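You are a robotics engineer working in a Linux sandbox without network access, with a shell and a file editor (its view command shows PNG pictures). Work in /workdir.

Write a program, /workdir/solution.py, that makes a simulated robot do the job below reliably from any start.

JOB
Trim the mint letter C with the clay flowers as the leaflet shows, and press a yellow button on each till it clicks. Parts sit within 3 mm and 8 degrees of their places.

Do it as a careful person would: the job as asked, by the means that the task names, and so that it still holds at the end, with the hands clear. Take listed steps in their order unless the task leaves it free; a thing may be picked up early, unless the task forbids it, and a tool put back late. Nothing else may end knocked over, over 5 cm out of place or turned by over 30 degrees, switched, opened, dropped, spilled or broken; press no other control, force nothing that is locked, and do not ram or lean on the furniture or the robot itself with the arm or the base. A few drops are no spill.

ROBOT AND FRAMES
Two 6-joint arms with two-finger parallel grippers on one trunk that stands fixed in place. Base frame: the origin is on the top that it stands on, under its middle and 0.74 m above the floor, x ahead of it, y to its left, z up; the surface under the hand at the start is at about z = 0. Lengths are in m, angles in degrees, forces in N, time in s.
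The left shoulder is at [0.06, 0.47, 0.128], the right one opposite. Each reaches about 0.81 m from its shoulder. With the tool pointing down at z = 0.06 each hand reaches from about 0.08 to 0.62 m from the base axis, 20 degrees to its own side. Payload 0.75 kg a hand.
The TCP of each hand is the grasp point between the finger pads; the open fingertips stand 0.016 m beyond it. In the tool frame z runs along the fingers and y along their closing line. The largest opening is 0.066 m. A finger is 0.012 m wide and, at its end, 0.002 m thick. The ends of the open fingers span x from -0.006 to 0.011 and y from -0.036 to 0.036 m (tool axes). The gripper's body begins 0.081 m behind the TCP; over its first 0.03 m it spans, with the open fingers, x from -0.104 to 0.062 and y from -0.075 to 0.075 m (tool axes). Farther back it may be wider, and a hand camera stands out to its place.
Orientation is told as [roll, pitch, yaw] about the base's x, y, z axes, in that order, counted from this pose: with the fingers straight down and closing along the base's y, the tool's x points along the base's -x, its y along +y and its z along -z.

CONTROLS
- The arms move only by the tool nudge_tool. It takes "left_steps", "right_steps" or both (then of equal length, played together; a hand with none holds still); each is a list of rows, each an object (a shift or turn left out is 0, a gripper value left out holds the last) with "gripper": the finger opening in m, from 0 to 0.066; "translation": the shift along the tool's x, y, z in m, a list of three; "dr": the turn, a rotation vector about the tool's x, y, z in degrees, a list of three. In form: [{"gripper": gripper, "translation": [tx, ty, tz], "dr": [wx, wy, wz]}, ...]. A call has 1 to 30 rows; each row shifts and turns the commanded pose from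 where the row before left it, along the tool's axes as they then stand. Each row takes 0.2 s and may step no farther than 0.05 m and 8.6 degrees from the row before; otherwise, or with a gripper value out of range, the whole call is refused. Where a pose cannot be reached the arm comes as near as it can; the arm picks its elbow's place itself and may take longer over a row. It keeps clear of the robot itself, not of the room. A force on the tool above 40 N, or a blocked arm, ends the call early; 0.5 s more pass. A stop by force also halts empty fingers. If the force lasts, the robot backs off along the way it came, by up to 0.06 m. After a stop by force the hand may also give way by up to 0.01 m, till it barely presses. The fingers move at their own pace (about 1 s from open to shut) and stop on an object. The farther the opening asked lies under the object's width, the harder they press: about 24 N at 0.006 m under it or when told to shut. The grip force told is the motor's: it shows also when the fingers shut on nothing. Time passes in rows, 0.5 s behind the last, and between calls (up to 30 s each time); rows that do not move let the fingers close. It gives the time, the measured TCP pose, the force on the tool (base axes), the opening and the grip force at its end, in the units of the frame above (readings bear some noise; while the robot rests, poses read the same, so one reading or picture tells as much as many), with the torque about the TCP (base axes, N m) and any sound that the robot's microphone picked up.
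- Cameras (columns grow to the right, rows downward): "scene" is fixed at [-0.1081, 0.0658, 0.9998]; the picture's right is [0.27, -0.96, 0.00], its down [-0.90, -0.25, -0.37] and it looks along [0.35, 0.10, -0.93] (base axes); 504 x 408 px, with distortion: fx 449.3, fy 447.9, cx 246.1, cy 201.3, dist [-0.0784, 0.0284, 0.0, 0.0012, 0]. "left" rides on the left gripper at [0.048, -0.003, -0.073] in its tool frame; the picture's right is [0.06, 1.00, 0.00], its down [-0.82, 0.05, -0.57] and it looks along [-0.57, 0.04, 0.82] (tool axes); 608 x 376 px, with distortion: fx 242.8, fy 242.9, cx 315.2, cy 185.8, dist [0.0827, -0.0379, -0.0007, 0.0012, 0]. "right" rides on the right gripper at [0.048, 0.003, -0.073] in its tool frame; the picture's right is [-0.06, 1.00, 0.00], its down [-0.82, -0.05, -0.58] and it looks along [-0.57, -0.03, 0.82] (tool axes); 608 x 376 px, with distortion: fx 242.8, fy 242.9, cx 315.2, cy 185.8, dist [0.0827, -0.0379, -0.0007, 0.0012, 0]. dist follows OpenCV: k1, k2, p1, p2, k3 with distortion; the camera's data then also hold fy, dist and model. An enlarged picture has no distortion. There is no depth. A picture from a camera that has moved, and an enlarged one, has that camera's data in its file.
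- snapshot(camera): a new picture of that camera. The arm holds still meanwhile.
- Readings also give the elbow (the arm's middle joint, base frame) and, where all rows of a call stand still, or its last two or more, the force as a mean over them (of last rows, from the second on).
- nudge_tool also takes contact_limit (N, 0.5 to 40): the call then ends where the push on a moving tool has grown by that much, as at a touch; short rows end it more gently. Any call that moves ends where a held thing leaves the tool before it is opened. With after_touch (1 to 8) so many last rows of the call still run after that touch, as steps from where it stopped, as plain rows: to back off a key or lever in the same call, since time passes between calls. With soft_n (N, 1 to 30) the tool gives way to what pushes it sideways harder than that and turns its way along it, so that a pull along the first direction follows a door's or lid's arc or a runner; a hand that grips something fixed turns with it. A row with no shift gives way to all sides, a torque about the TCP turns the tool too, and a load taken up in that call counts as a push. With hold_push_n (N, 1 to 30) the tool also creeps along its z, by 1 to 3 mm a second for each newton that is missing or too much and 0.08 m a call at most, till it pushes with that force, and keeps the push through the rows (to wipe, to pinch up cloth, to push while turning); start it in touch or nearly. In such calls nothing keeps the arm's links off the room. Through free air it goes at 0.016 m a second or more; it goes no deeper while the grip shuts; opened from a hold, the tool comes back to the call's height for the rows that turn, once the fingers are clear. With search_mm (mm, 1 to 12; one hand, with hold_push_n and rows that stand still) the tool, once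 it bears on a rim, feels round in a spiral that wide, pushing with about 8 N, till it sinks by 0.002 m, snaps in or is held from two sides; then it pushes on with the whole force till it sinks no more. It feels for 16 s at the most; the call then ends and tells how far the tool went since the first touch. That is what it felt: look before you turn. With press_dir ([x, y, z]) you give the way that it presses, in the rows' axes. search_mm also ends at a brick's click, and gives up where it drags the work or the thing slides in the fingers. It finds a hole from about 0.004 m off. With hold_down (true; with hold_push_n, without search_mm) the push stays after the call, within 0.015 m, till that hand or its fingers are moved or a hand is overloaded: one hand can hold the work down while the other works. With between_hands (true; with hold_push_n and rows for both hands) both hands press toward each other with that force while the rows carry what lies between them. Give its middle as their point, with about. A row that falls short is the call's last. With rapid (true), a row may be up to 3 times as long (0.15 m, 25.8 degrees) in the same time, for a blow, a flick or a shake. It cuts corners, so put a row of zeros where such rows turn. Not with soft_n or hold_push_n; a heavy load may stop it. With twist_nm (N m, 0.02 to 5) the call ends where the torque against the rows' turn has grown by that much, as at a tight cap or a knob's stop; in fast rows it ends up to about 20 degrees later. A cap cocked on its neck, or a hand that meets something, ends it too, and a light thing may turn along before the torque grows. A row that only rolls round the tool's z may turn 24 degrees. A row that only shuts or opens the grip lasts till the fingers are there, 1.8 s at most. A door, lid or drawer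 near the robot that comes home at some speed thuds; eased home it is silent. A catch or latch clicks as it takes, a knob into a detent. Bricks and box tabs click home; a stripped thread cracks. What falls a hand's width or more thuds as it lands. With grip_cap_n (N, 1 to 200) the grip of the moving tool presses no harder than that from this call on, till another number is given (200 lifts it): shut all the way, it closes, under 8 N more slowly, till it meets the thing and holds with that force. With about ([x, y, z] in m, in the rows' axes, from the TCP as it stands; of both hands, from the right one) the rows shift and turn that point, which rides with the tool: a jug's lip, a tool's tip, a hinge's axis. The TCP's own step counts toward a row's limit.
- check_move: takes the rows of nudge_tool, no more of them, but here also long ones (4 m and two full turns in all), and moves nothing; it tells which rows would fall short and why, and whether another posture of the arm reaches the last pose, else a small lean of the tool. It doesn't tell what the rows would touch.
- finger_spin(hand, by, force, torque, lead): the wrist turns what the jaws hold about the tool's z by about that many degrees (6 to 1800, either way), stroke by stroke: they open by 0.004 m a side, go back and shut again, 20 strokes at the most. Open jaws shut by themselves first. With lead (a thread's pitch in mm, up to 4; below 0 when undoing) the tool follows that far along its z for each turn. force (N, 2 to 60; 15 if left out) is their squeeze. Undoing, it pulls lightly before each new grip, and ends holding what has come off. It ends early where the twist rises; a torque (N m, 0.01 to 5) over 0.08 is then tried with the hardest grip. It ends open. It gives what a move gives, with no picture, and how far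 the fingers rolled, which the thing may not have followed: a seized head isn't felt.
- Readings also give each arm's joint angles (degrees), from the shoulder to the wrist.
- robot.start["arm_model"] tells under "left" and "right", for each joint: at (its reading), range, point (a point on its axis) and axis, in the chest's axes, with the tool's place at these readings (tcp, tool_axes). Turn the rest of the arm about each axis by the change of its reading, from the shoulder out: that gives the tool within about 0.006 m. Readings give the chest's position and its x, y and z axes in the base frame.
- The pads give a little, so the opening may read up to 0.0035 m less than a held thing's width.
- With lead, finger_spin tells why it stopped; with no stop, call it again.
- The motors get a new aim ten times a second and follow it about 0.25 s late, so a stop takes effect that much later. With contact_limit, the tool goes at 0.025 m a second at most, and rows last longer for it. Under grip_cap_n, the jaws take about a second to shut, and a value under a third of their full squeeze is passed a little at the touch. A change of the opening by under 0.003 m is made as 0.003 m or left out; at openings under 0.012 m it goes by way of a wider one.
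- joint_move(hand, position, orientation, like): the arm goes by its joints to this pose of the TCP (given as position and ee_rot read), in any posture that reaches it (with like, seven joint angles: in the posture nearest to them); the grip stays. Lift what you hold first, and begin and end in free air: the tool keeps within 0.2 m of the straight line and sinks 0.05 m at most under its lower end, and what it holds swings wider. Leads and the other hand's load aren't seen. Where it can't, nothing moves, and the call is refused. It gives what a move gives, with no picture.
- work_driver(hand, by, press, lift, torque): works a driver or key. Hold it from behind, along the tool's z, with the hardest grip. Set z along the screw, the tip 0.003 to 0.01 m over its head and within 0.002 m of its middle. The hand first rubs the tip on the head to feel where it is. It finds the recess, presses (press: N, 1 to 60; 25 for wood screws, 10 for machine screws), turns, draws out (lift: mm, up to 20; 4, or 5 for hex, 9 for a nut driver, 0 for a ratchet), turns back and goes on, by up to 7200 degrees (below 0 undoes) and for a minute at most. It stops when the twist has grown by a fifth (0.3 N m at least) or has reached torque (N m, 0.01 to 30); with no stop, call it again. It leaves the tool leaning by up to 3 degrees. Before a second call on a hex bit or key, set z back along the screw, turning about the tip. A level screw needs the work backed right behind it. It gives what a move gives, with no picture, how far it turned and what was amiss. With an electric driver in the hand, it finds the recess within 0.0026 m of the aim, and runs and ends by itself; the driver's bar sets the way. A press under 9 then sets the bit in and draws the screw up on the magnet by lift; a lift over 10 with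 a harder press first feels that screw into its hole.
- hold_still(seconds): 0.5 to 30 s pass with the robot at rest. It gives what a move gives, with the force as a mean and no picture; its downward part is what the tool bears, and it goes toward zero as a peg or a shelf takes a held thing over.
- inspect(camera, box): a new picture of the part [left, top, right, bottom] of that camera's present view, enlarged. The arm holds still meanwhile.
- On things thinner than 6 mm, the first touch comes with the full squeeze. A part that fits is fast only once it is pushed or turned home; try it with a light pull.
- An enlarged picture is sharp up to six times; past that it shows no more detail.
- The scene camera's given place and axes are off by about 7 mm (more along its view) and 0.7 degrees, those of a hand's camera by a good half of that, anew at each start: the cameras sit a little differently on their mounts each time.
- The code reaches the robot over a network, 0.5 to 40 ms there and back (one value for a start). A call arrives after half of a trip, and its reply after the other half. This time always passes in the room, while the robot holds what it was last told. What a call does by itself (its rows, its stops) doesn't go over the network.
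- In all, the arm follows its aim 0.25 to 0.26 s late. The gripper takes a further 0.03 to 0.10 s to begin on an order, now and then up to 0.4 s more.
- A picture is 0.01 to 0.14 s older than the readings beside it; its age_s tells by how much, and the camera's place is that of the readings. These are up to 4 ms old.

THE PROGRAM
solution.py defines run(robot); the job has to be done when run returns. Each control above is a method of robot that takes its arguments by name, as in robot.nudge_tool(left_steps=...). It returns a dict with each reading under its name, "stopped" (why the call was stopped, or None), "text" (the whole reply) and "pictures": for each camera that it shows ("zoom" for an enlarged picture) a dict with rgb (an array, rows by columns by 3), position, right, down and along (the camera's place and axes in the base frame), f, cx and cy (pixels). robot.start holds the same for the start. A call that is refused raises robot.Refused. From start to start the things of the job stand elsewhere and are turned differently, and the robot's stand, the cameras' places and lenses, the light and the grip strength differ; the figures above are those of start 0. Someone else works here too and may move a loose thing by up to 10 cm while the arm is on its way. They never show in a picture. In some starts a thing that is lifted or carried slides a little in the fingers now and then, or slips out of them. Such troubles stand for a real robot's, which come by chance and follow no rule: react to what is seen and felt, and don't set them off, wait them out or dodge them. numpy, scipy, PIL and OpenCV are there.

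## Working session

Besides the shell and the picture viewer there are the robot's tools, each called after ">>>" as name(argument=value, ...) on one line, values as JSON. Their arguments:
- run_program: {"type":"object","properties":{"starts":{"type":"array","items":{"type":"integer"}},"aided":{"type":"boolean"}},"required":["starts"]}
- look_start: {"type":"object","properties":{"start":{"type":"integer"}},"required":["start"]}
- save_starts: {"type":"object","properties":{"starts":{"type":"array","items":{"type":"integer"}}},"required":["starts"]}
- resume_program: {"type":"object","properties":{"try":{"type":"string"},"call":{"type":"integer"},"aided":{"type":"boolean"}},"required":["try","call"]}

Start 0 reads:
t: 0.0
left_position: [0.3108, 0.2805, 0.341]
left_ee_rot: [0.3, 0.3, -0.1]
left_force: [0.0, -0.3, 0.8]
left_wrist_torque: [0.06, 0.08, -0.01]
left_gripper_width: 0.066
left_grip_force: 0.0
left_joint angles: [37.1, -4.4, 0.0, 73.1, 0.0, 111.8, 37.0]
left_elbow: [0.089, 0.4479, 0.4319]
right_position: [0.2897, 0.0063, 0.2184]
right_ee_rot: [-0.7, 0.3, 0.1]
right_force: [-0.1, 0.0, -0.7]
right_wrist_torque: [0.04, -0.03, -0.03]
right_gripper_width: 0.066
right_grip_force: 0.1
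right_joint angles: [64.3, 48.0, 0.0, 15.6, 0.0, 117.1, 64.2]
right_elbow: [0.174, -0.2332, 0.2852]
chest position: [0.0001, 0.0, 0.128]
chest axes: [[1.0, -0.0002, 0.0], [0.0002, 1.0, 0.0], [0.0, 0.0, 1.0]]
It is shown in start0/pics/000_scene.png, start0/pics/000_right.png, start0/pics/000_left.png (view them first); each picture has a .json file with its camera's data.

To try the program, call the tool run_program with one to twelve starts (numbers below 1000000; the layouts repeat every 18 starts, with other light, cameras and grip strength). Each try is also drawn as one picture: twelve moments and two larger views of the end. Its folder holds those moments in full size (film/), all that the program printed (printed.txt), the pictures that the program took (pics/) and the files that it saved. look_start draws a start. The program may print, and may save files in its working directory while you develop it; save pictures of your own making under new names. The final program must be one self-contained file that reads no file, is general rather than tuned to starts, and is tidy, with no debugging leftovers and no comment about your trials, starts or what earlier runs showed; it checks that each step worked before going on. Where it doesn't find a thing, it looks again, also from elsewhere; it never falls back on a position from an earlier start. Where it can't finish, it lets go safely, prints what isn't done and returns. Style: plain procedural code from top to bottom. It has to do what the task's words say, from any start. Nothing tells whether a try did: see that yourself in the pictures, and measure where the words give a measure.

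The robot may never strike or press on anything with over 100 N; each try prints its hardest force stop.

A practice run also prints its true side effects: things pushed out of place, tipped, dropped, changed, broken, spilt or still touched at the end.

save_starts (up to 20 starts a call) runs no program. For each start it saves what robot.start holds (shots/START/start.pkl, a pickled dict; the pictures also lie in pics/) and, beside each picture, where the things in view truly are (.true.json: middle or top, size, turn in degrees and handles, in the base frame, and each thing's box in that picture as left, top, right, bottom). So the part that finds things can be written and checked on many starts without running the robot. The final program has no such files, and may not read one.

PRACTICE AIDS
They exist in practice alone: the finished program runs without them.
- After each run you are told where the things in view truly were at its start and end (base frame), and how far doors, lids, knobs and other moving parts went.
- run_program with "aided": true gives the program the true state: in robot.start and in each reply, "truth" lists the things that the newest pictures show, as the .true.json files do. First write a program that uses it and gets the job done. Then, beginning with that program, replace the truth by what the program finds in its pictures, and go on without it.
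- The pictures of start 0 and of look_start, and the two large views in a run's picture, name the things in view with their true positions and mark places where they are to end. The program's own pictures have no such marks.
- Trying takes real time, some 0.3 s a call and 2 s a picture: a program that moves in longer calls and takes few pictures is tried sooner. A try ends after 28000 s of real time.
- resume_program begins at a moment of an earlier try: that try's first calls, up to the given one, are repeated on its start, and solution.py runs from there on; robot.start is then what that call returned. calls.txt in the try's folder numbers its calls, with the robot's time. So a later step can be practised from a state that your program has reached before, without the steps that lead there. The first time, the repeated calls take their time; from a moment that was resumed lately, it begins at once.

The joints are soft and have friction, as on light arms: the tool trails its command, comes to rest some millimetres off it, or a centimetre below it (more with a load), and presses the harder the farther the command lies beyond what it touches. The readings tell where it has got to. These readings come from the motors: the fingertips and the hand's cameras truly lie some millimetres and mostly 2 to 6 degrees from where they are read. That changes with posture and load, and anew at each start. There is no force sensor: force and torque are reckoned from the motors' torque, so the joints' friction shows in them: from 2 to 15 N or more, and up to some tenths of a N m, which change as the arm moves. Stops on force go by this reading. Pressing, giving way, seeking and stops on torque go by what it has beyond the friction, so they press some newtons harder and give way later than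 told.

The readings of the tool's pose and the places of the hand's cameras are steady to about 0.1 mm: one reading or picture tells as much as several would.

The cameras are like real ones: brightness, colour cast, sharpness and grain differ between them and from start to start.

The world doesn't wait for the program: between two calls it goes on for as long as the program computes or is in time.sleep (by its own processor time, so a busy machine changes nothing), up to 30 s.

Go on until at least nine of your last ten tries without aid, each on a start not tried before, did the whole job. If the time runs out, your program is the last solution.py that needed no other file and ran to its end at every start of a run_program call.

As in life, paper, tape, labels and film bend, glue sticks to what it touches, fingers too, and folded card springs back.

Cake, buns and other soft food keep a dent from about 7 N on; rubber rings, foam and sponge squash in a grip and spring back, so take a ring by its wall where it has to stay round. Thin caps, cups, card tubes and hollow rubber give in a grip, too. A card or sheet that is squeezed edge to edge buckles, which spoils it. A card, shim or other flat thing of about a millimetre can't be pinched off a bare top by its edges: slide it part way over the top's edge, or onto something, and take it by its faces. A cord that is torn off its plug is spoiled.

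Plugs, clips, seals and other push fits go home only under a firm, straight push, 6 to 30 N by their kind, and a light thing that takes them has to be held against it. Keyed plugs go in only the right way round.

```bash
cd /workdir; ls -laR . | head -50; cat start0/pics/*.json; nproc; free -g; python3 -V; pip list 2>/dev/null | head -60
```

```text
.:
total 16
drwxr-xr-x  4 agent agent 4096 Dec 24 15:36 .
drwxr-xr-x 22 root  root  4096 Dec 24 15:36 ..
drwxr-xr-x  2 agent agent 4096 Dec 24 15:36 pics
drwxr-xr-x  3 agent agent 4096 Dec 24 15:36 start0

./pics:
total 8
drwxr-xr-x 2 agent agent 4096 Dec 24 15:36 .
drwxr-xr-x 4 agent agent 4096 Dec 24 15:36 ..

./start0:
total 12
drwxr-xr-x 3 agent agent 4096 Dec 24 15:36 .
drwxr-xr-x 4 agent agent 4096 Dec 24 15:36 ..
drwxr-xr-x 2 agent agent 4096 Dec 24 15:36 pics

./start0/pics:
total 868
drwxr-xr-x 2 agent agent   4096 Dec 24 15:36 .
drwxr-xr-x 3 agent agent   4096 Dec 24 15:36 ..
-rw-r--r-- 1 agent agent    276 Jan  1  1970 000_left.json
-rw-r--r-- 1 agent agent 263674 Jan  1  1970 000_left.png
-rw-r--r-- 1 agent agent    277 Jan  1  1970 000_right.json
-rw-r--r-- 1 agent agent 287058 Jan  1  1970 000_right.png
-rw-r--r-- 1 agent agent    273 Jan  1  1970 000_scene.json
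-rw-r--r-- 1 agent agent 308310 Jan  1  1970 000_scene.png
{"position": [0.2627, 0.2778, 0.4144], "right": [-0.058, 0.9983, 0.0061], "down": [0.8195, 0.0441, 0.5713], "along": [0.5701, 0.0382, -0.8207], "f": 242.8, "cx": 315.2, "cy": 185.8, "fy": 242.9, "dist": [0.0827, -0.0379, -0.0007, 0.0012, 0], "model": "radial", "age_s": 0.135}{"position": [0.2414, 0.0101, 0.2923], "right": [0.0588, 0.9982, -0.0125], "down": [0.8191, -0.0411, 0.5721], "along": [0.5706, -0.0439, -0.82], "f": 242.8, "cx": 315.2, "cy": 185.8, "fy": 242.9, "dist": [0.0827, -0.0379, -0.0007, 0.0012, 0], "model": "radial", "age_s": 0.136}{"position": [-0.1081, 0.0658, 0.9998], "right": [0.2651, -0.9642, 0.0], "down": [-0.8974, -0.2467, -0.3658], "along": [0.3527, 0.097, -0.9307], "f": 449.3, "cx": 246.1, "cy": 201.3, "fy": 447.9, "dist": [-0.0784, 0.0284, 0.0, 0.0012, 0], "model": "radial", "age_s": 0.131}2
               total        used        free      shared  buff/cache   available
Mem:               3           0           3           0           0           3
Swap:              0           0           0
Python 3.13.15
```

View /workdir/start0/pics/000_scene.png

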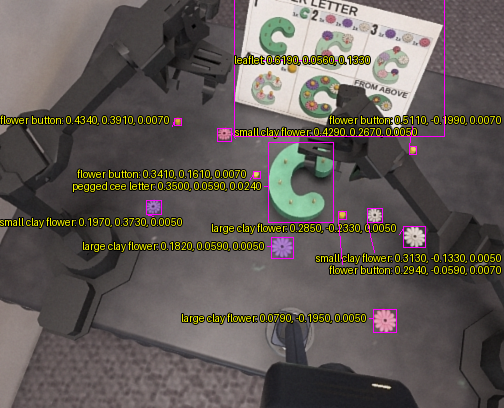

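View /workdir/start0/pics/000_right.png

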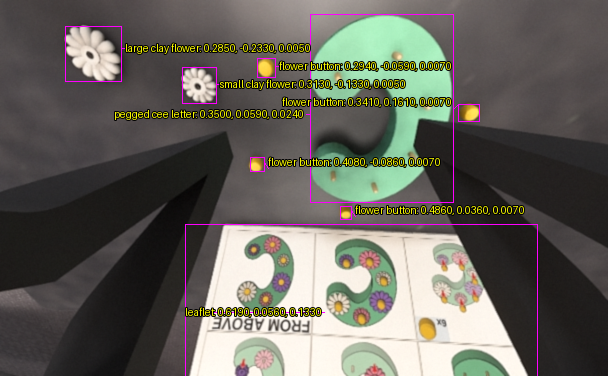

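View /workdir/start0/pics/000_left.png

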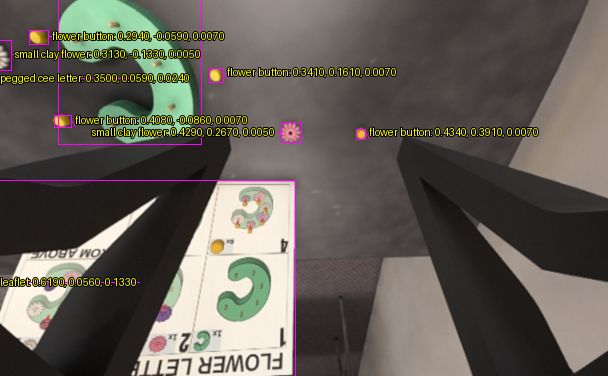

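>>> save_starts(starts=[0,1,2,3,4,5,6,7,8,9,10,11,12,13,14,15,16,17])

```text
shots/0: start.pkl, pics/000_scene.true.json, pics/000_right.true.json, pics/000_left.true.json
shots/1: start.pkl, pics/000_scene.true.json, pics/000_right.true.json, pics/000_left.true.json
shots/2: start.pkl, pics/000_scene.true.json, pics/000_right.true.json, pics/000_left.true.json
shots/3: start.pkl, pics/000_scene.true.json, pics/000_right.true.json, pics/000_left.true.json
shots/4: start.pkl, pics/000_scene.true.json, pics/000_right.true.json, pics/000_left.true.json
shots/5: start.pkl, pics/000_scene.true.json, pics/000_right.true.json, pics/000_left.true.json
shots/6: start.pkl, pics/000_scene.true.json, pics/000_right.true.json, pics/000_left.true.json
shots/7: start.pkl, pics/000_scene.true.json, pics/000_right.true.json, pics/000_left.true.json
shots/8: start.pkl, pics/000_scene.true.json, pics/000_right.true.json, pics/000_left.true.json
shots/9: start.pkl, pics/000_scene.true.json, pics/000_right.true.json, pics/000_left.true.json
shots/10: start.pkl, pics/000_scene.true.json, pics/000_right.true.json, pics/000_left.true.json
shots/11: start.pkl, pics/000_scene.true.json, pics/000_right.true.json, pics/000_left.true.json
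shots/12: start.pkl, pics/000_scene.true.json, pics/000_right.true.json, pics/000_left.true.json
shots/13: start.pkl, pics/000_scene.true.json, pics/000_right.true.json, pics/000_left.true.json
shots/14: start.pkl, pics/000_scene.true.json, pics/000_right.true.json, pics/000_left.true.json
shots/15: start.pkl, pics/000_scene.true.json, pics/000_right.true.json, pics/000_left.true.json
shots/16: start.pkl, pics/000_scene.true.json, pics/000_right.true.json, pics/000_left.true.json
shots/17: start.pkl, pics/000_scene.true.json, pics/000_right.true.json, pics/000_left.true.json
```

```bash
cd /workdir; ls -R shots | head -40; cat shots/0/pics/*scene.true.json; python3 -c "
import pickle
d=pickle.load(open('shots/0/start.pkl','rb'))
for k,v in d.items():
    if k!='pictures': print(k,':',v)
print({k:{kk:(vv if kk!='rgb' else vv.shape) for kk,vv in v.items()} for k,v in d['pictures'].items()})
"; python3 -c "
import numpy, scipy, cv2, PIL; print(numpy.__version__, scipy.__version__, cv2.__version__, PIL.__version__)"
```

```text
shots:
0
1
10
11
12
13
14
15
16
17
2
3
4
5
6
7
8
9

shots/0:
pics
start.pkl

shots/0/pics:
000_left.json
000_left.png
000_left.true.json
000_right.json
000_right.png
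000_right.true.json
000_scene.json
000_scene.png
000_scene.true.json

shots/1:
pics
start.pkl

shots/1/pics:
{"time_s": 0.0, "things": [{"name": "pegged cee letter", "centre": [0.35, 0.059, 0.024], "size": [0.142, 0.196, 0.048], "yaw": -90.0, "tilt": 0, "foot_top_z": [0.0, 0.048], "box": [268, 142, 333, 222]}, {"name": "large clay flower", "centre": [0.285, -0.233, 0.005], "size": [0.049, 0.049, 0.009], "yaw": 111.0, "tilt": 0, "foot_top_z": [0.0, 0.009], "box": [403, 226, 425, 247]}, {"name": "small clay flower", "centre": [0.429, 0.267, 0.005], "size": [0.034, 0.034, 0.009], "yaw": 32.0, "tilt": 0, "foot_top_z": [0.0, 0.009], "box": [217, 128, 231, 141]}, {"name": "large clay flower", "centre": [0.182, 0.059, 0.005], "size": [0.049, 0.049, 0.009], "yaw": -80.0, "tilt": 0, "foot_top_z": [0.0, 0.009], "box": [271, 237, 293, 258]}, {"name": "small clay flower", "centre": [0.313, -0.133, 0.005], "size": [0.034, 0.034, 0.009], "yaw": 3.0, "tilt": 0, "foot_top_z": [0.0, 0.009], "box": [367, 208, 382, 222]}, {"name": "large clay flower", "centre": [0.079, -0.195, 0.005], "size": [0.049, 0.049, 0.009], "yaw": -42.0, "tilt": 0, "foot_top_z": [0.0, 0.009], "box": [373, 309, 396, 332]}, {"name": "small clay flower", "centre": [0.197, 0.373, 0.005], "size": [0.034, 0.034, 0.009], "yaw": 74.0, "tilt": 0, "foot_top_z": [0.0, 0.009], "box": [146, 200, 161, 214]}, {"name": "flower button", "centre": [0.294, -0.059, 0.007], "size": [0.016, 0.016, 0.013], "yaw": 125.0, "tilt": 0, "foot_top_z": [0.0, 0.013], "box": [338, 211, 346, 219]}, {"name": "flower button", "centre": [0.434, 0.391, 0.007], "size": [0.016, 0.016, 0.013], "yaw": 96.0, "tilt": 0, "foot_top_z": [0.0, 0.013], "box": [174, 118, 181, 125]}, {"name": "flower button", "centre": [0.486, 0.036, 0.007], "size": [0.016, 0.016,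 0.013], "yaw": -67.0, "tilt": 0, "foot_top_z": [0.0, 0.013]}, {"name": "flower button", "centre": [0.408, -0.086, 0.007], "size": [0.016, 0.016, 0.013], "yaw": 137.0, "tilt": 0, "foot_top_z": [0.0, 0.013]}, {"name": "flower button", "centre": [0.511, -0.199, 0.007], "size": [0.016, 0.016, 0.013], "yaw": -127.0, "tilt": 0, "foot_top_z": [0.0, 0.013], "box": [409, 146, 416, 154]}, {"name": "flower button", "centre": [0.341, 0.161, 0.007], "size": [0.016, 0.016, 0.013], "yaw": -3.0, "tilt": 0, "foot_top_z": [0.0, 0.013], "box": [253, 171, 260, 178]}, {"name": "leaflet", "centre": [0.619, 0.056, 0.133], "size": [0.42, 0.193, 0.265], "yaw": -92.0, "tilt": 0, "foot_top_z": [0.0, 0.265], "box": [234, -11, 444, 136]}]}stopped : None
text : t: 0.0
left_position: [0.3108, 0.2805, 0.341]
left_ee_rot: [0.3, 0.3, -0.1]
left_force: [0.0, -0.3, 0.8]
left_wrist_torque: [0.06, 0.08, -0.01]
left_gripper_width: 0.066
left_grip_force: 0.0
left_joint angles: [37.1, -4.4, 0.0, 73.1, 0.0, 111.8, 37.0]
left_elbow: [0.089, 0.4479, 0.4319]
right_position: [0.2897, 0.0063, 0.2184]
right_ee_rot: [-0.7, 0.3, 0.1]
right_force: [-0.1, 0.0, -0.7]
right_wrist_torque: [0.04, -0.03, -0.03]
right_gripper_width: 0.066
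right_grip_force: 0.1
right_joint angles: [64.3, 48.0, 0.0, 15.6, 0.0, 117.1, 64.2]
right_elbow: [0.174, -0.2332, 0.2852]
chest position: [0.0001, 0.0, 0.128]
chest axes: [[1.0, -0.0002, 0.0], [0.0002, 1.0, 0.0], [0.0, 0.0, 1.0]]
t : 0.0
left_position : [0.3108, 0.2805, 0.341]
left_ee_rot : [0.3, 0.3, -0.1]
left_force : [0.0, -0.3, 0.8]
left_wrist_torque : [0.06, 0.08, -0.01]
left_gripper_width : 0.066
left_grip_force : 0.0
left_joint angles : [37.1, -4.4, 0.0, 73.1, 0.0, 111.8, 37.0]
left_elbow : [0.089, 0.4479, 0.4319]
right_position : [0.2897, 0.0063, 0.2184]
right_ee_rot : [-0.7, 0.3, 0.1]
right_force : [-0.1, 0.0, -0.7]
right_wrist_torque : [0.04, -0.03, -0.03]
right_gripper_width : 0.066
right_grip_force : 0.1
right_joint angles : [64.3, 48.0, 0.0, 15.6, 0.0, 117.1, 64.2]
right_elbow : [0.174, -0.2332, 0.2852]
chest position : [0.0001, 0.0, 0.128]
chest axes : [[1.0, -0.0002, 0.0], [0.0002, 1.0, 0.0], [0.0, 0.0, 1.0]]
arm_model : {'left': {'at': [37.08, -4.38, 0.0, 73.06, -0.04, 111.84, 36.96], 'range': [[-175.0, 175.0], [-104.0, 70.0], [0.0, 0.0], [2.0, 178.0], [-175.0, 175.0], [-105.0, 126.0], [-175.0, 175.0]], 'point': [[0.06, 0.47, -0.048], [0.06, 0.47, 0.0], [0.06, 0.47, 0.0], [0.0891, 0.448, 0.3037], [0.2377, 0.3357, 0.3764], [0.312, 0.2795, 0.4128], [0.3113, 0.2801, 0.3081]], 'axis': [[0.0, 0.0, -1.0], [0.603, 0.7978, 0.0], [0.0, 0.0, 0.0], [0.603, 0.7978, 0.0], [-0.7431, 0.5617, -0.3636], [0.6028, 0.7979, 0.0007], [0.0068, -0.006, 1.0]], 'slides': [False, False, False, False, False, False, False], 'tcp': [0.3107, 0.2807, 0.2131], 'tool_axes': [[-1.0, 0.0011, 0.006], [0.0012, 1.0, 0.006], [-0.006, 0.006, -1.0]]}, 'right': {'at': [64.29, 47.96, 0.0, 15.64, 0.01, 117.15, 64.16], 'range': [[-175.0, 175.0], [-104.0, 70.0], [0.0, 0.0], [2.0, 178.0], [-175.0, 175.0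], [-105.0, 126.0], [-175.0, 175.0]], 'point': [[0.06, -0.47, -0.048], [0.06, -0.47, 0.0], [0.06, -0.47, 0.0], [0.174, -0.2333, 0.1567], [0.2517, -0.0719, 0.2456], [0.2906, 0.0088, 0.2901], [0.2899, 0.0076, 0.1853]], 'axis': [[0.0, 0.0, 1.0], [-0.901, 0.4339, 0.0], [0.0, 0.0, 0.0], [-0.901, 0.4339, 0.0], [0.3886, 0.807, 0.4446], [-0.901, 0.4338, 0.0002], [-0.0059, -0.0118, -0.9999]], 'slides': [False, False, False, False, False, False, False], 'tcp': [0.2895, 0.0064, 0.0903], 'tool_axes': [[-1.0, -0.0014, 0.0051], [-0.0015, 0.9999, -0.0118], [-0.0051, -0.0118, -0.9999]]}}
{'scene': {'position': array([-0.1081,  0.0658,  0.9998]), 'right': array([ 0.2651, -0.9642,  0.    ]), 'down': array([-0.8974, -0.2467, -0.3658]), 'along': array([ 0.3527,  0.097 , -0.9307]), 'f': 449.3, 'cx': 246.1, 'cy': 201.3, 'fy': 447.9, 'dist': array([-0.0784,  0.0284,  0.    ,  0.0012,  0.    ]), 'model': 'radial', 'age_s': 0.131, 'rgb': (408, 504, 3)}, 'right': {'position': array([0.2414, 0.0101, 0.2923]), 'right': array([ 0.0588,  0.9982, -0.0125]), 'down': array([ 0.8191, -0.0411,  0.5721]), 'along': array([ 0.5706, -0.0439, -0.82  ]), 'f': 242.8, 'cx': 315.2, 'cy': 185.8, 'fy': 242.9, 'dist': array([ 0.0827, -0.0379, -0.0007,  0.0012,  0.    ]), 'model': 'radial', 'age_s': 0.136, 'rgb': (376, 608, 3)}, 'left': {'position': array([0.2627, 0.2778, 0.4144]), 'right': array([-0.058 ,  0.9983,  0.0061]), 'down': array([0.8195, 0.0441, 0.5713]), 'along': array([ 0.5701,  0.0382, -0.8207]), 'f': 242.8, 'cx': 315.2, 'cy': 185.8, 'fy': 242.9, 'dist': array([ 0.0827, -0.0379, -0.0007,  0.0012,  0.    ]), 'model': 'radial', 'age_s': 0.135, 'rgb': (376, 608, 3)}}
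2.3.5 1.16.1 4.12.0 12.3.0
```

```bash
cd /workdir; mkdir -p v; python3 -c "
import cv2, numpy as np
for part in range(2):
    ims=[cv2.imread(f'shots/{i}/pics/000_scene.png') for i in range(part*9,part*9+9)]
    print([i.shape for i in ims])
    ims=[cv2.resize(i,(504,408)) for i in ims]
    cv2.imwrite(f'v/scenes{part}.png',np.vstack([np.hstack(ims[r*3:r*3+3]) for r in range(3)]))
import json,pickle
for i in range(18):
    d=pickle.load(open(f'shots/{i}/start.pkl','rb'))
    seen={}
    for c in ['scene','left','right']:
        for t in json.load(open(f'shots/{i}/pics/000_{c}.true.json'))['things']:
            seen[(t['name'],tuple(t['centre']))]=t
    print(i,d['left_position'],d['right_position'],d['chest position'],d['pictures']['scene']['position'],d['arm_model']['left']['point'][1])
    s=''
    for k,t in sorted(seen.items()):
        if 'letter' in k[0] or 'leaf' in k[0]: print('   ',t['name'],t['centre'],t['size'],t['yaw'])
        else: s+=' %s(%.2f,%.2f)'%(t['name'][0] if t['name'][0] in 'lsf' and 'flower' in t['name'] else t['name'],*t['centre'][:2])
    print('   ',s, set((t['name'],tuple(t['size'])) for t in seen.values() if 'flower' in t['name']))
"
```

```text
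[(408, 504, 3), (408, 504, 3), (408, 504, 3), (408, 504, 3), (408, 504, 3), (408, 504, 3), (408, 504, 3), (408, 504, 3), (408, 504, 3)]
[(408, 504, 3), (408, 504, 3), (408, 504, 3), (408, 504, 3), (408, 504, 3), (408, 504, 3), (408, 504, 3), (408, 504, 3), (408, 504, 3)]
0 [0.3108, 0.2805, 0.341] [0.2897, 0.0063, 0.2184] [0.0001, 0.0, 0.128] [-0.1081  0.0658  0.9998] [0.06, 0.47, 0.0]
    leaflet [0.619, 0.056, 0.133] [0.42, 0.193, 0.265] -92.0
    pegged cee letter [0.35, 0.059, 0.024] [0.142, 0.196, 0.048] -90.0
     f(0.29,-0.06) f(0.34,0.16) f(0.41,-0.09) f(0.43,0.39) f(0.49,0.04) f(0.51,-0.20) l(0.08,-0.20) l(0.18,0.06) l(0.28,-0.23) s(0.20,0.37) s(0.31,-0.13) s(0.43,0.27) {('flower button', (0.016, 0.016, 0.013)), ('large clay flower', (0.049, 0.049, 0.009)), ('small clay flower', (0.034, 0.034, 0.009))}
1 [0.3188, 0.155, 0.2222] [0.32, -0.1511, 0.2218] [0.0001, 0.0001, 0.1279] [-0.0112  0.0575  1.0033] [0.06, 0.47, 0.0]
    leaflet [0.506, -0.064, 0.133] [0.42, 0.193, 0.265] -90.0
    pegged cee letter [0.24, -0.087, 0.024] [0.142, 0.196, 0.048] -97.0
     f(-0.01,0.08) f(0.05,-0.07) f(0.06,-0.28) f(0.10,-0.13) f(0.20,0.08) f(0.21,0.03) l(-0.03,-0.29) l(0.11,0.05) l(0.13,0.29) s(0.10,-0.20) s(0.24,0.24) s(0.28,0.14) {('flower button', (0.016, 0.016, 0.013)), ('large clay flower', (0.049, 0.049, 0.009)), ('small clay flower', (0.034, 0.034, 0.009))}
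2 [0.346, 0.0769, 0.2195] [0.3184, -0.1553, 0.2212] [0.0, -0.0001, 0.128] [-0.1117  0.1432  0.9656] [0.06, 0.47, 0.0]
    leaflet [0.559, 0.024, 0.133] [0.42, 0.193, 0.265] -89.0
    pegged cee letter [0.264, -0.025, 0.024] [0.142, 0.196, 0.048] -91.0
     f(0.10,-0.27) f(0.11,-0.02) f(0.11,-0.19) f(0.12,0.25) f(0.17,0.15) f(0.28,0.21) l(0.11,0.05) l(0.17,-0.21) l(0.18,-0.30) s(0.08,-0.07) s(0.22,0.09) s(0.42,-0.20) {('flower button', (0.016, 0.016, 0.013)), ('large clay flower', (0.049, 0.049, 0.009)), ('small clay flower', (0.034, 0.034, 0.009))}
3 [0.329, 0.1318, 0.2438] [0.3614, -0.2102, 0.2208] [-0.0001, -0.0, 0.128] [-0.3232 -0.5678  0.6209] [0.06, 0.47, 0.0]
    leaflet [0.613, 0.134, 0.133] [0.42, 0.193, 0.265] -90.0
    pegged cee letter [0.311, -0.026, 0.024] [0.142, 0.196, 0.048] -91.0
     f(0.20,-0.16) f(0.26,-0.14) f(0.28,0.08) f(0.29,-0.24) f(0.32,-0.30) f(0.40,0.19) l(0.19,-0.30) l(0.20,0.10) l(0.47,-0.16) s(0.12,-0.00) s(0.35,0.25) s(0.44,-0.26) {('flower button', (0.016, 0.016, 0.013)), ('large clay flower', (0.049, 0.049, 0.009)), ('small clay flower', (0.034, 0.034, 0.009))}
4 [0.3347, 0.1163, 0.2638] [0.3546, -0.2223, 0.2229] [0.0, -0.0001, 0.1281] [ 0.0555 -0.1593  1.0242] [0.06, 0.47, 0.0]
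    leaflet [0.583, -0.102, 0.133] [0.42, 0.193, 0.265] -85.0
    pegged cee letter [0.316, -0.067, 0.024] [0.142, 0.196, 0.048] -160.0
     f(0.15,0.06) f(0.16,-0.21) f(0.22,0.09) f(0.29,-0.28) f(0.35,0.09) f(0.43,0.25) l(0.21,-0.34) l(0.24,0.20) l(0.34,-0.35) s(0.17,0.01) s(0.31,-0.23) s(0.38,0.23) {('flower button', (0.016, 0.016, 0.013)), ('large clay flower', (0.049, 0.049, 0.009)), ('small clay flower', (0.034, 0.034, 0.009))}
5 [0.3264, 0.1386, 0.2212] [0.3347, -0.116, 0.2209] [-0.0001, 0.0001, 0.1281] [-0.1322 -0.5203  0.876 ] [0.06, 0.47, 0.0]
    leaflet [0.588, 0.021, 0.133] [0.42, 0.193, 0.265] -86.0
    pegged cee letter [0.249, -0.045, 0.024] [0.142, 0.196, 0.048] -80.0
     f(0.09,-0.31) f(0.19,-0.21) f(0.25,0.09) f(0.33,0.21) f(0.39,-0.09) f(0.41,0.11) l(0.32,-0.39) l(0.32,0.14) l(0.42,-0.41) s(0.08,-0.17) s(0.19,-0.28) s(0.20,0.10) {('flower button', (0.016, 0.016, 0.013)), ('large clay flower', (0.049, 0.049, 0.009)), ('small clay flower', (0.034, 0.034, 0.009))}
6 [0.3727, 0.1905, 0.2199] [0.328, -0.1334, 0.2204] [0.0002, 0.0001, 0.128] [ 0.1102 -0.0782  1.0041] [0.06, 0.47, 0.0]
    leaflet [0.641, -0.066, 0.133] [0.42, 0.193, 0.265] -88.0
    pegged cee letter [0.364, -0.01, 0.024] [0.142, 0.196, 0.048] -90.0
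     f(0.16,0.16) f(0.20,0.06) f(0.34,-0.18) f(0.39,0.24) f(0.41,-0.20) f(0.51,0.03) l(0.17,-0.30) l(0.35,0.13) l(0.47,-0.36) s(0.22,-0.07) s(0.28,-0.22) s(0.46,0.14) {('flower button', (0.016, 0.016, 0.013)), ('large clay flower', (0.049, 0.049, 0.009)), ('small clay flower', (0.034, 0.034, 0.009))}
7 [0.3656, 0.2037, 0.2207] [0.3352, -0.1124, 0.2197] [0.0001, -0.0001, 0.1279] [0.0801 0.0449 1.0444] [0.06, 0.47, 0.0]
    leaflet [0.589, -0.118, 0.133] [0.42, 0.193, 0.265] -91.0
    pegged cee letter [0.3, -0.041, 0.024] [0.142, 0.196, 0.048] -90.0
     f(0.10,0.04) f(0.11,0.19) f(0.26,0.14) f(0.30,-0.43) f(0.32,-0.27) f(0.46,-0.03) l(0.12,-0.14) l(0.27,-0.20) l(0.39,0.29) s(0.23,0.08) s(0.28,-0.34) s(0.40,-0.20) {('flower button', (0.016, 0.016, 0.013)), ('large clay flower', (0.049, 0.049, 0.009)), ('small clay flower', (0.034, 0.034, 0.009))}
8 [0.3518, 0.2265, 0.221] [0.3427, -0.0872, 0.2194] [0.0, -0.0, 0.128] [0.0083 0.1693 0.9486] [0.06, 0.47, 0.0]
    leaflet [0.63, 0.061, 0.133] [0.42, 0.193, 0.265] -84.0
    pegged cee letter [0.341, -0.069, 0.024] [0.142, 0.196, 0.048] -102.0
     f(0.09,-0.23) f(0.15,0.14) f(0.32,-0.23) f(0.35,0.05) f(0.39,0.15) f(0.43,0.22) l(0.11,-0.05) l(0.35,0.30) l(0.43,-0.25) s(0.17,-0.16) s(0.28,0.15) s(0.47,0.15) {('flower button', (0.016, 0.016, 0.013)), ('large clay flower', (0.049, 0.049, 0.009)), ('small clay flower', (0.034, 0.034, 0.009))}
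9 [0.325, 0.14, 0.2211] [0.2672, -0.1128, 0.2215] [-0.0001, -0.0001, 0.1279] [-0.3375 -0.5261  0.7313] [0.06, 0.47, 0.0]
    leaflet [0.534, 0.004, 0.133] [0.42, 0.193, 0.265] -93.0
    pegged cee letter [0.285, -0.106, 0.024] [0.142, 0.196, 0.048] -75.0
     f(-0.03,-0.21) f(0.12,-0.35) f(0.17,-0.24) f(0.20,0.16) f(0.21,0.02) f(0.38,0.02) l(0.08,-0.22) l(0.10,0.13) l(0.29,-0.33) s(0.09,-0.10) s(0.37,0.13) {('flower button', (0.016, 0.016, 0.013)), ('large clay flower', (0.049, 0.049, 0.009)), ('small clay flower', (0.034, 0.034, 0.009))}
10 [0.2992, 0.1891, 0.2744] [0.2812, -0.0714, 0.2506] [0.0002, 0.0, 0.128] [-0.0988 -0.0631  1.0163] [0.06, 0.47, 0.0]
    leaflet [0.552, 0.022, 0.133] [0.42, 0.193, 0.265] -93.0
    pegged cee letter [0.28, -0.009, 0.024] [0.142, 0.196, 0.048] 120.0
     f(0.06,-0.28) f(0.07,-0.21) f(0.07,0.07) f(0.07,-0.06) f(0.23,0.14) f(0.30,0.17) l(0.14,-0.23) l(0.28,-0.39) l(0.37,0.18) s(0.15,0.17) s(0.24,0.20) s(0.49,-0.26) {('flower button', (0.016, 0.016, 0.013)), ('large clay flower', (0.049, 0.049, 0.009)), ('small clay flower', (0.034, 0.034, 0.009))}
11 [0.3302, 0.1288, 0.2538] [0.323, -0.1447, 0.2218] [0.0001, -0.0002, 0.1281] [-0.1249  0.3185  0.865 ] [0.06, 0.47, 0.0]
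    leaflet [0.571, -0.043, 0.133] [0.42, 0.193, 0.265] -90.0
    pegged cee letter [0.365, -0.171, 0.024] [0.142, 0.196, 0.048] 5.0
     f(0.19,-0.08) f(0.21,0.06) f(0.22,-0.29) f(0.25,-0.15) f(0.37,0.27) f(0.40,-0.03) l(0.25,-0.35) l(0.34,-0.03) l(0.42,-0.42) s(0.32,0.14) s(0.32,0.04) s(0.33,-0.34) {('flower button', (0.016, 0.016, 0.013)), ('large clay flower', (0.049, 0.049, 0.009)), ('small clay flower', (0.034, 0.034, 0.009))}
12 [0.2841, 0.2116, 0.3065] [0.3504, -0.0509, 0.2196] [-0.0, -0.0001, 0.1279] [-0.0064 -0.0757  0.9789] [0.06, 0.47, 0.0]
    leaflet [0.583, 0.027, 0.133] [0.42, 0.193, 0.265] -92.0
    pegged cee letter [0.309, -0.029, 0.024] [0.142, 0.196, 0.048] 15.0
     f(0.05,-0.15) f(0.13,0.07) f(0.24,0.12) f(0.34,0.12) f(0.41,-0.22) f(0.44,0.02) l(0.15,-0.16) l(0.27,-0.25) l(0.30,0.31) s(0.16,0.26) s(0.29,-0.32) s(0.41,0.23) {('flower button', (0.016, 0.016, 0.013)), ('large clay flower', (0.049, 0.049, 0.009)), ('small clay flower', (0.034, 0.034, 0.009))}
13 [0.3016, 0.1868, 0.2766] [0.3387, -0.1044, 0.2204] [-0.0, -0.0001, 0.1281] [-0.0786  0.3902  1.4149] [0.06, 0.47, 0.0]
    leaflet [0.642, -0.044, 0.133] [0.42, 0.193, 0.265] -91.0
    pegged cee letter [0.283, -0.072, 0.024] [0.142, 0.196, 0.048] -115.0
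     f(0.35,0.12) f(0.49,-0.14) f(0.49,0.17) f(0.51,-0.23) f(0.57,0.20) f(0.61,-0.30) l(0.11,0.16) l(0.13,-0.27) l(0.47,0.00) s(0.24,0.15) s(0.28,-0.28) s(0.36,0.32) {('flower button', (0.016, 0.016, 0.013)), ('large clay flower', (0.049, 0.049, 0.009)), ('small clay flower', (0.034, 0.034, 0.009))}
14 [0.3255, 0.2633, 0.2592] [0.3491, -0.0607, 0.22] [-0.0, 0.0, 0.128] [-0.0107 -0.1532  1.009 ] [0.06, 0.47, 0.0]
    leaflet [0.599, 0.051, 0.133] [0.42, 0.193, 0.265] -89.0
    pegged cee letter [0.233, 0.039, 0.024] [0.142, 0.196, 0.048] -100.0
     f(0.12,0.19) f(0.14,-0.10) f(0.21,0.25) f(0.23,0.35) f(0.31,-0.34) f(0.38,0.01) l(0.24,-0.23) l(0.25,-0.13) l(0.34,0.29) s(0.32,0.20) s(0.43,0.08) s(0.47,-0.21) {('flower button', (0.016, 0.016, 0.013)), ('large clay flower', (0.049, 0.049, 0.009)), ('small clay flower', (0.034, 0.034, 0.009))}
15 [0.3322, 0.1231, 0.2214] [0.3318, -0.1241, 0.2216] [-0.0001, -0.0, 0.128] [-0.369   0.5062  0.6066] [0.06, 0.47, 0.0]
    leaflet [0.581, 0.042, 0.133] [0.42, 0.193, 0.265] -92.0
    pegged cee letter [0.22, -0.075, 0.024] [0.142, 0.196, 0.048] -70.0
     f(0.07,-0.20) f(0.15,0.06) f(0.16,-0.21) f(0.32,-0.20) f(0.32,0.21) f(0.33,0.10) l(0.22,0.11) l(0.25,-0.26) l(0.35,0.15) s(0.11,0.12) s(0.39,-0.04) s(0.45,-0.33) {('flower button', (0.016, 0.016, 0.013)), ('large clay flower', (0.049, 0.049, 0.009)), ('small clay flower', (0.034, 0.034, 0.009))}
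16 [0.3644, 0.3294, 0.2465] [0.2883, -0.0335, 0.2429] [0.0001, 0.0, 0.1279] [0.055  0.0626 0.9984] [0.06, 0.47, 0.0]
    leaflet [0.59, 0.02, 0.133] [0.42, 0.193, 0.265] -90.0
    pegged cee letter [0.357, 0.055, 0.024] [0.142, 0.196, 0.048] 107.0
     f(0.12,-0.05) f(0.14,-0.15) f(0.17,-0.28) f(0.17,0.13) f(0.22,-0.24) f(0.33,0.20) l(0.01,-0.12) l(0.26,0.21) l(0.33,-0.23) s(0.14,-0.10) s(0.32,-0.08) s(0.44,0.29) {('flower button', (0.016, 0.016, 0.013)), ('large clay flower', (0.049, 0.049, 0.009)), ('small clay flower', (0.034, 0.034, 0.009))}
17 [0.3209, 0.1502, 0.2217] [0.3178, -0.1562, 0.2217] [-0.0, 0.0002, 0.1281] [-0.2784  0.4758  0.7415] [0.06, 0.47, 0.0]
    leaflet [0.605, -0.138, 0.133] [0.42, 0.193, 0.265] -92.0
    pegged cee letter [0.351, -0.089, 0.024] [0.142, 0.196, 0.048] -100.0
     f(0.09,-0.03) f(0.18,0.18) f(0.18,-0.21) f(0.22,-0.23) f(0.22,0.06) f(0.23,-0.31) l(0.07,0.12) l(0.31,-0.30) l(0.38,-0.43) s(0.15,-0.10) s(0.21,0.24) s(0.38,0.16) {('flower button', (0.016, 0.016, 0.013)), ('large clay flower', (0.049, 0.049, 0.009)), ('small clay flower', (0.034, 0.034, 0.009))}
```

View /workdir/v/scenes0.png

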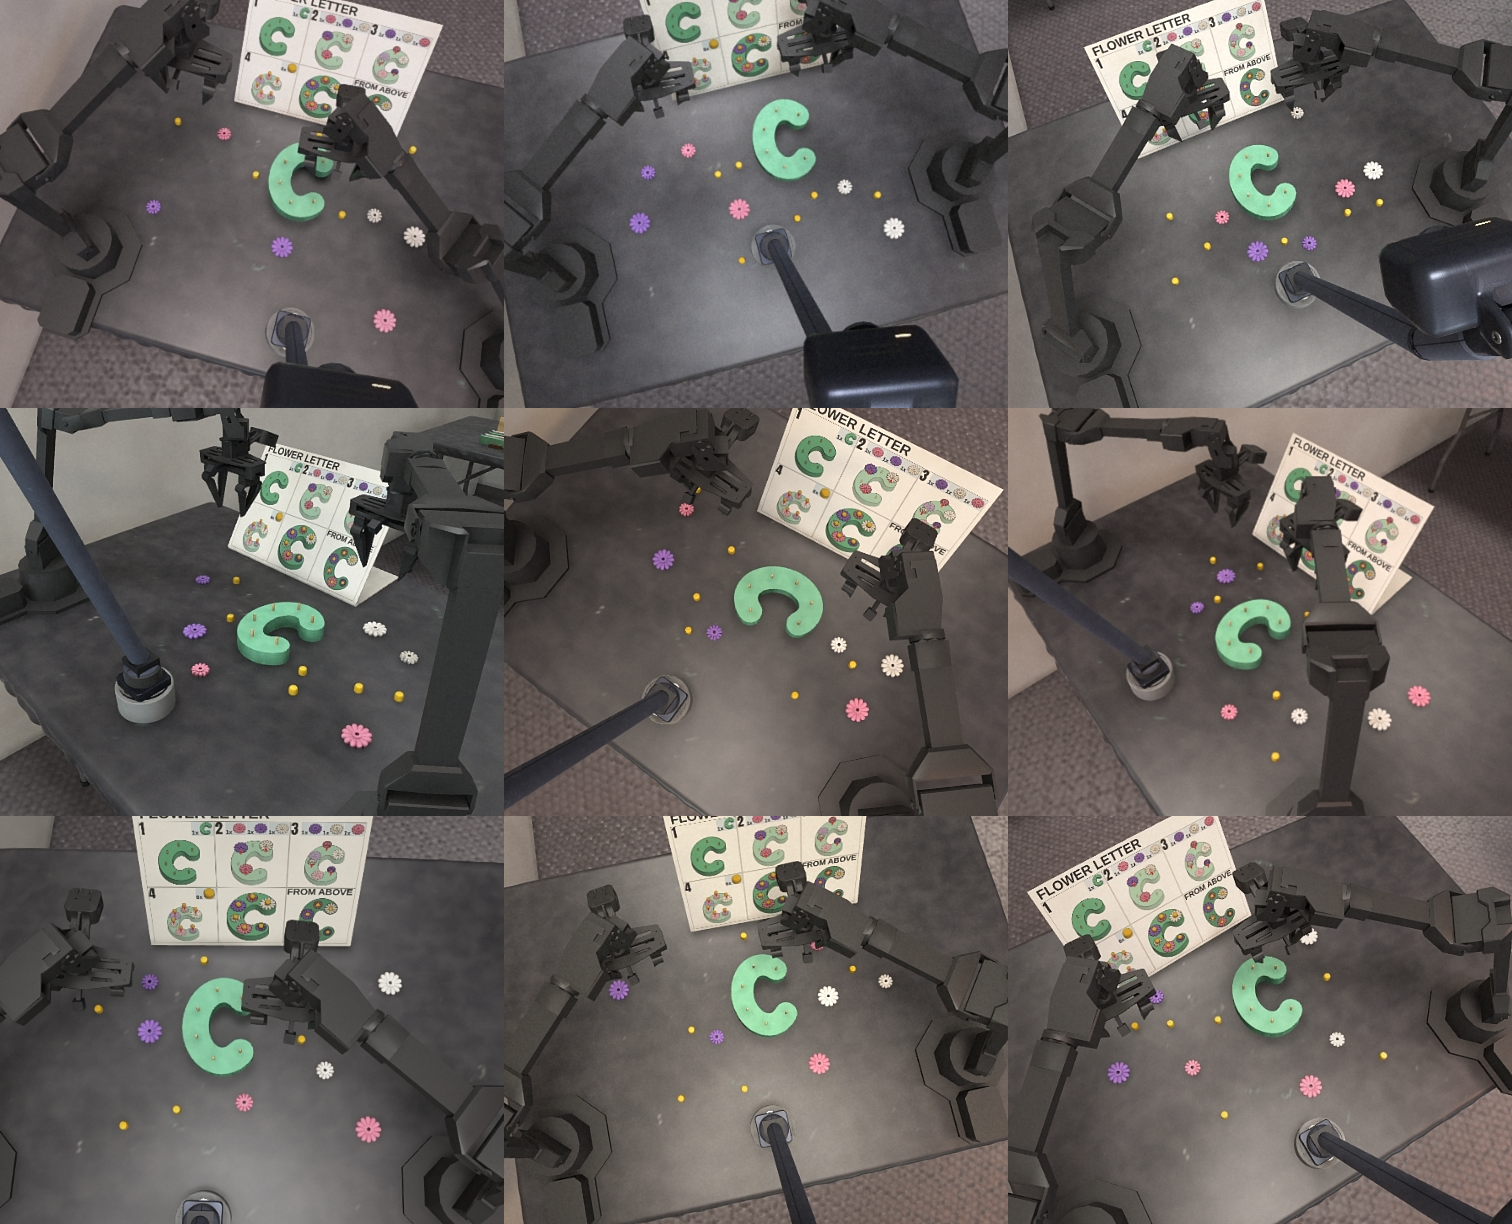

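View /workdir/v/scenes1.png

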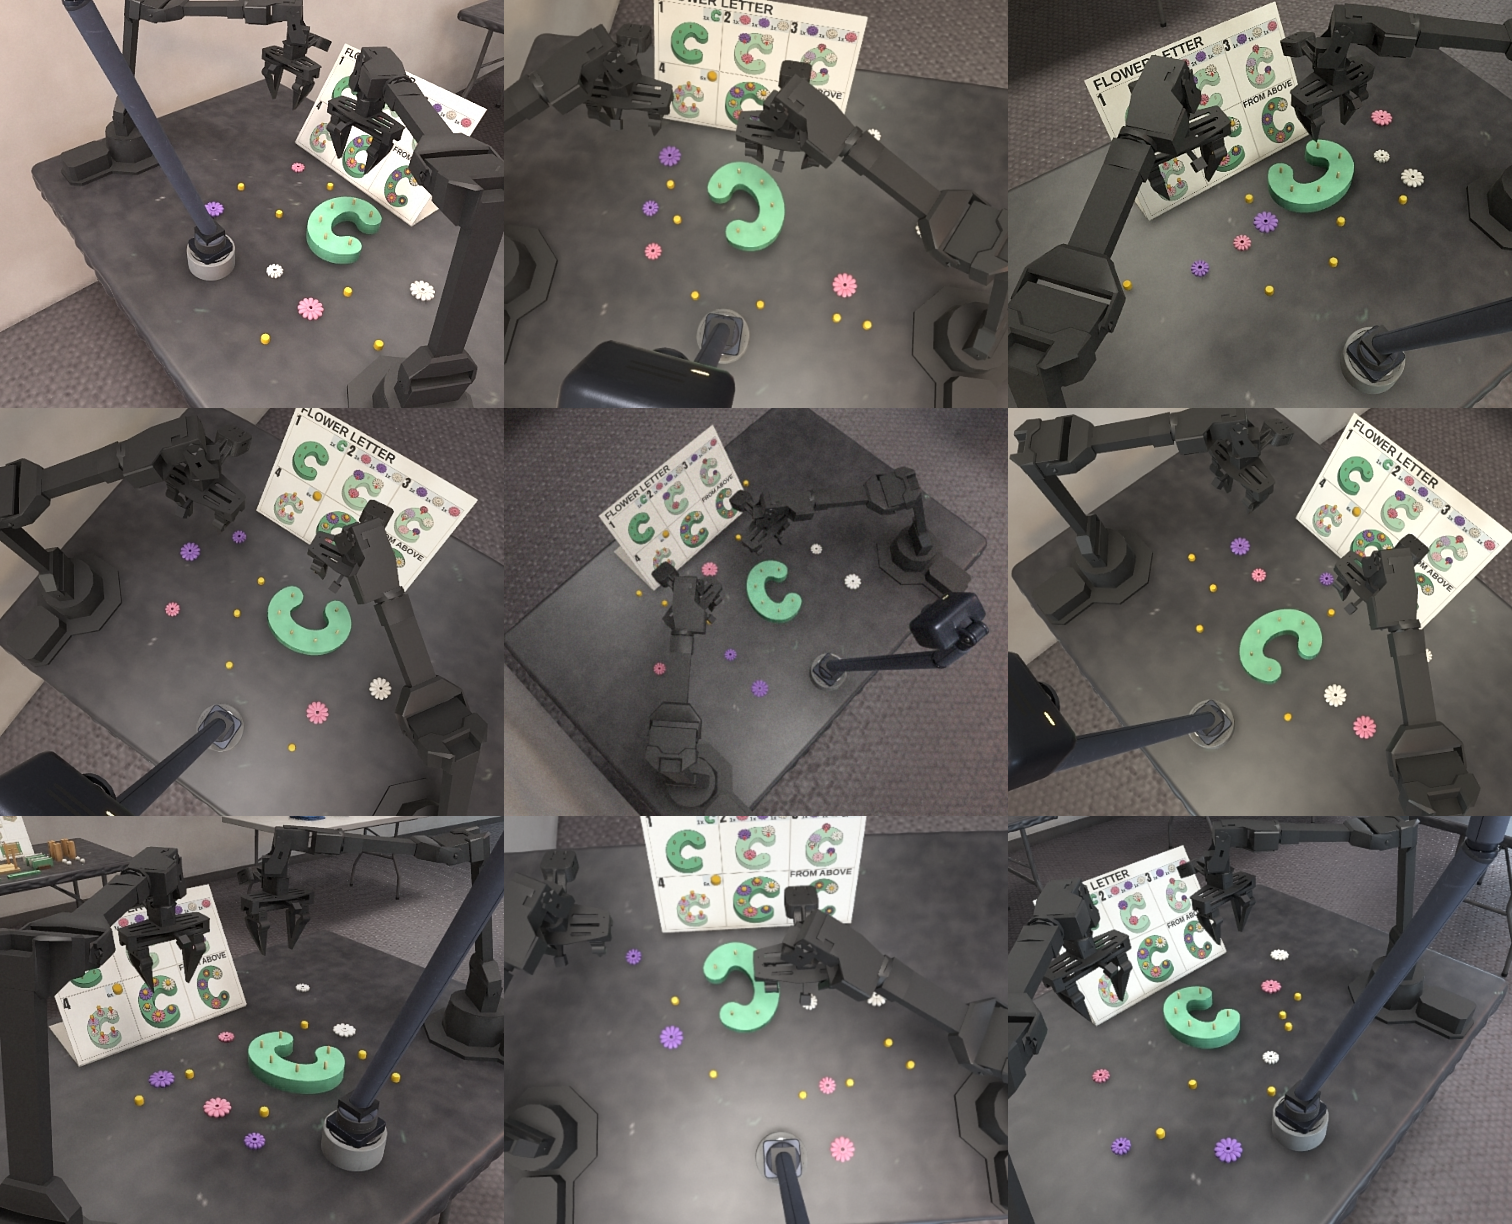

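```bash
cd /workdir; cat > solution.py <<'E'
import numpy as np
def run(robot):
    print(robot.start.keys())
    r=robot.inspect(camera="scene",box=[130,0,380,150]); print(r['text']); print({k:v for k,v in r['pictures']['zoom'].items() if k!='rgb'}, r['pictures']['zoom']['rgb'].shape)
    r=robot.nudge_tool(right_steps=[{"translation":[0,-0.04,0]}]*5); print(r['text']); print(r.keys(), r['pictures'].keys())
    r=robot.inspect(camera="scene",box=[130,0,380,150])
    r=robot.inspect(camera="scene",box=[280,70,370,140])
    r=robot.inspect(camera="scene",box=[170,150,280,270])
    r=robot.inspect(camera="scene",box=[120,190,170,240])
    r=robot.snapshot(camera="left"); print(r['text'])
    print(r.keys())
E
```

```text
(no output)
```

>>> run_program(starts=[6], aided=true)

```text
start 6: the program ran to its end; ended at 2 s after 7 calls; force stops 0; side effects: none; picture: runs/002_start6/film.png
truly, at the start (base frame, m): pegged cee letter middle [0.364, -0.01, 0.024], turned -90.0 degrees; large clay flower middle [0.47, -0.359, 0.005], turned 106.0 degrees; small clay flower middle [0.216, -0.066, 0.005], turned -173.0 degrees; large clay flower middle [0.351, 0.129, 0.005], turned 170.0 degrees; small clay flower middle [0.284, -0.223, 0.005], turned 21.0 degrees; large clay flower middle [0.172, -0.305, 0.005], turned 1.0 degrees; small clay flower middle [0.456, 0.137, 0.005], turned -172.0 degrees; flower button middle [0.394, 0.238, 0.007], turned 177.0 degrees; flower button middle [0.163, 0.164, 0.007], turned 62.0 degrees; flower button middle [0.507, 0.027, 0.007], turned 149.0 degrees; flower button middle [0.197, 0.064, 0.007], turned 85.0 degrees; flower button middle [0.415, -0.205, 0.007], turned 125.0 degrees; flower button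 middle [0.345, -0.176, 0.007], turned 11.0 degrees; leaflet middle [0.641, -0.066, 0.133], turned -88.0 degrees
truly, at the end (base frame, m): pegged cee letter middle [0.364, -0.01, 0.024], turned -90.0 degrees; large clay flower middle [0.47, -0.359, 0.005], turned 106.0 degrees; small clay flower middle [0.216, -0.066, 0.005], turned -173.0 degrees; large clay flower middle [0.351, 0.129, 0.005], turned 170.0 degrees; small clay flower middle [0.284, -0.223, 0.005], turned 21.0 degrees; large clay flower middle [0.172, -0.305, 0.005], turned 1.0 degrees; small clay flower middle [0.456, 0.137, 0.005], turned -172.0 degrees; flower button middle [0.394, 0.238, 0.007], turned 177.0 degrees; flower button middle [0.163, 0.164, 0.007], turned 62.0 degrees; flower button middle [0.507, 0.027, 0.007], turned 149.0 degrees; flower button middle [0.197, 0.064, 0.007], turned 85.0 degrees; flower button middle [0.415, -0.205, 0.007], turned 125.0 degrees; flower button middle [0.345, -0.176, 0.007], turned 11.0 degrees; leaflet middle [0.641, -0.066, 0.133], turned -88.0 degrees
dict_keys(['stopped', 'text', 't', 'left_position', 'left_ee_rot', 'left_force', 'left_wrist_torque', 'left_gripper_width', 'left_grip_force', 'left_joint angles', 'left_elbow', 'right_position', 'right_ee_rot', 'right_force', 'right_wrist_torque', 'right_gripper_width', 'right_grip_force', 'right_joint angles', 'right_elbow', 'chest position', 'chest axes', 'truth', 'pictures', 'arm_model'])
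1.98 times; it has an f, cx and cy of its own
{'position': array([ 0.1102, -0.0782,  1.0041]), 'right': array([ 0.0327, -0.9995,  0.    ]), 'down': array([-0.9658, -0.0316, -0.2573]), 'along': array([ 0.2571,  0.0084, -0.9663]), 'f': 1011.0, 'cx': 234.2, 'cy': 430.4, 'age_s': 0.04} (408, 504, 3)
t: 1.5
left_position: [0.3728, 0.1904, 0.2198]
left_ee_rot: [0.5, 0.6, -0.1]
left_force: [4.3, -3.0, 2.7]
left_wrist_torque: [0.27, 0.19, 0.05]
left_gripper_width: 0.0659
left_grip_force: 0.1
left_joint angles: [41.8, 12.4, 0.0, 75.4, 0.0, 93.0, 41.6]
left_elbow: [0.1511, 0.3878, 0.4081]
right_position: [0.3306, -0.3305, 0.2191]
right_ee_rot: [-0.4, 0.6, 0.1]
right_force: [11.3, 6.7, 4.4]
right_wrist_torque: [0.05, -0.16, -0.01]
right_gripper_width: 0.0659
right_grip_force: 0.1
right_joint angles: [27.3, -9.8, 0.0, 102.7, 0.0, 87.9, 27.1]
right_elbow: [0.0669, -0.4671, 0.4341]
right joints allow a turn about the tool's z of: [140.0, -200.0]
chest position: [0.0002, 0.0001, 0.128]
chest axes: [[1.0, 0.0, 0.0], [0.0, 1.0, 0.0], [0.0, 0.0, 1.0]]
dict_keys(['stopped', 'text', 't', 'left_position', 'left_ee_rot', 'left_force', 'left_wrist_torque', 'left_gripper_width', 'left_grip_force', 'left_joint angles', 'left_elbow', 'right_position', 'right_ee_rot', 'right_force', 'right_wrist_torque', 'right_gripper_width', 'right_grip_force', 'right_joint angles', 'right_elbow', "right joints allow a turn about the tool's z of", 'chest position', 'chest axes', 'truth', 'pictures']) dict_keys([])
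taken
dict_keys(['stopped', 'text', 'taken', 'truth', 'pictures'])
```

```bash
cd /workdir; ls -R runs; cat runs/002_start6/calls.txt; python3 -c "
import cv2,glob,numpy as np
fs=sorted(glob.glob('runs/002_start6/pics/*zoom*.png'))
print(fs)
ims=[cv2.imread(f) for f in fs[1:5]]
cv2.imwrite('v/a.png',cv2.resize(np.vstack([np.hstack(ims[:2]),np.hstack(ims[2:])]),None,fx=1.4,fy=1.4,interpolation=cv2.INTER_CUBIC))"
```

```text
runs:
002_start6

runs/002_start6:
calls.txt
film
film.png
pics
printed.txt
solution.py

runs/002_start6/film:
00_0s.png
01_0s.png
02_0s.png
03_0s.png
04_0s.png
05_0s.png
06_2s.png
07_2s.png
08_2s.png
09_2s.png
10_2s.png
11_2s.png

runs/002_start6/pics:
000_left.json
000_left.png
000_right.json
000_right.png
000_scene.json
000_scene.png
001_zoom.json
001_zoom.png
003_zoom.json
003_zoom.png
004_zoom.json
004_zoom.png
005_zoom.json
005_zoom.png
006_zoom.json
006_zoom.png
007_left.json
007_left.png
1 0.0 s inspect
2 1.5 s nudge_tool
3 1.6 s inspect
4 1.6 s inspect
5 1.6 s inspect
6 1.6 s inspect
7 1.6 s snapshot
['runs/002_start6/pics/001_zoom.png', 'runs/002_start6/pics/003_zoom.png', 'runs/002_start6/pics/004_zoom.png', 'runs/002_start6/pics/005_zoom.png', 'runs/002_start6/pics/006_zoom.png']
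```

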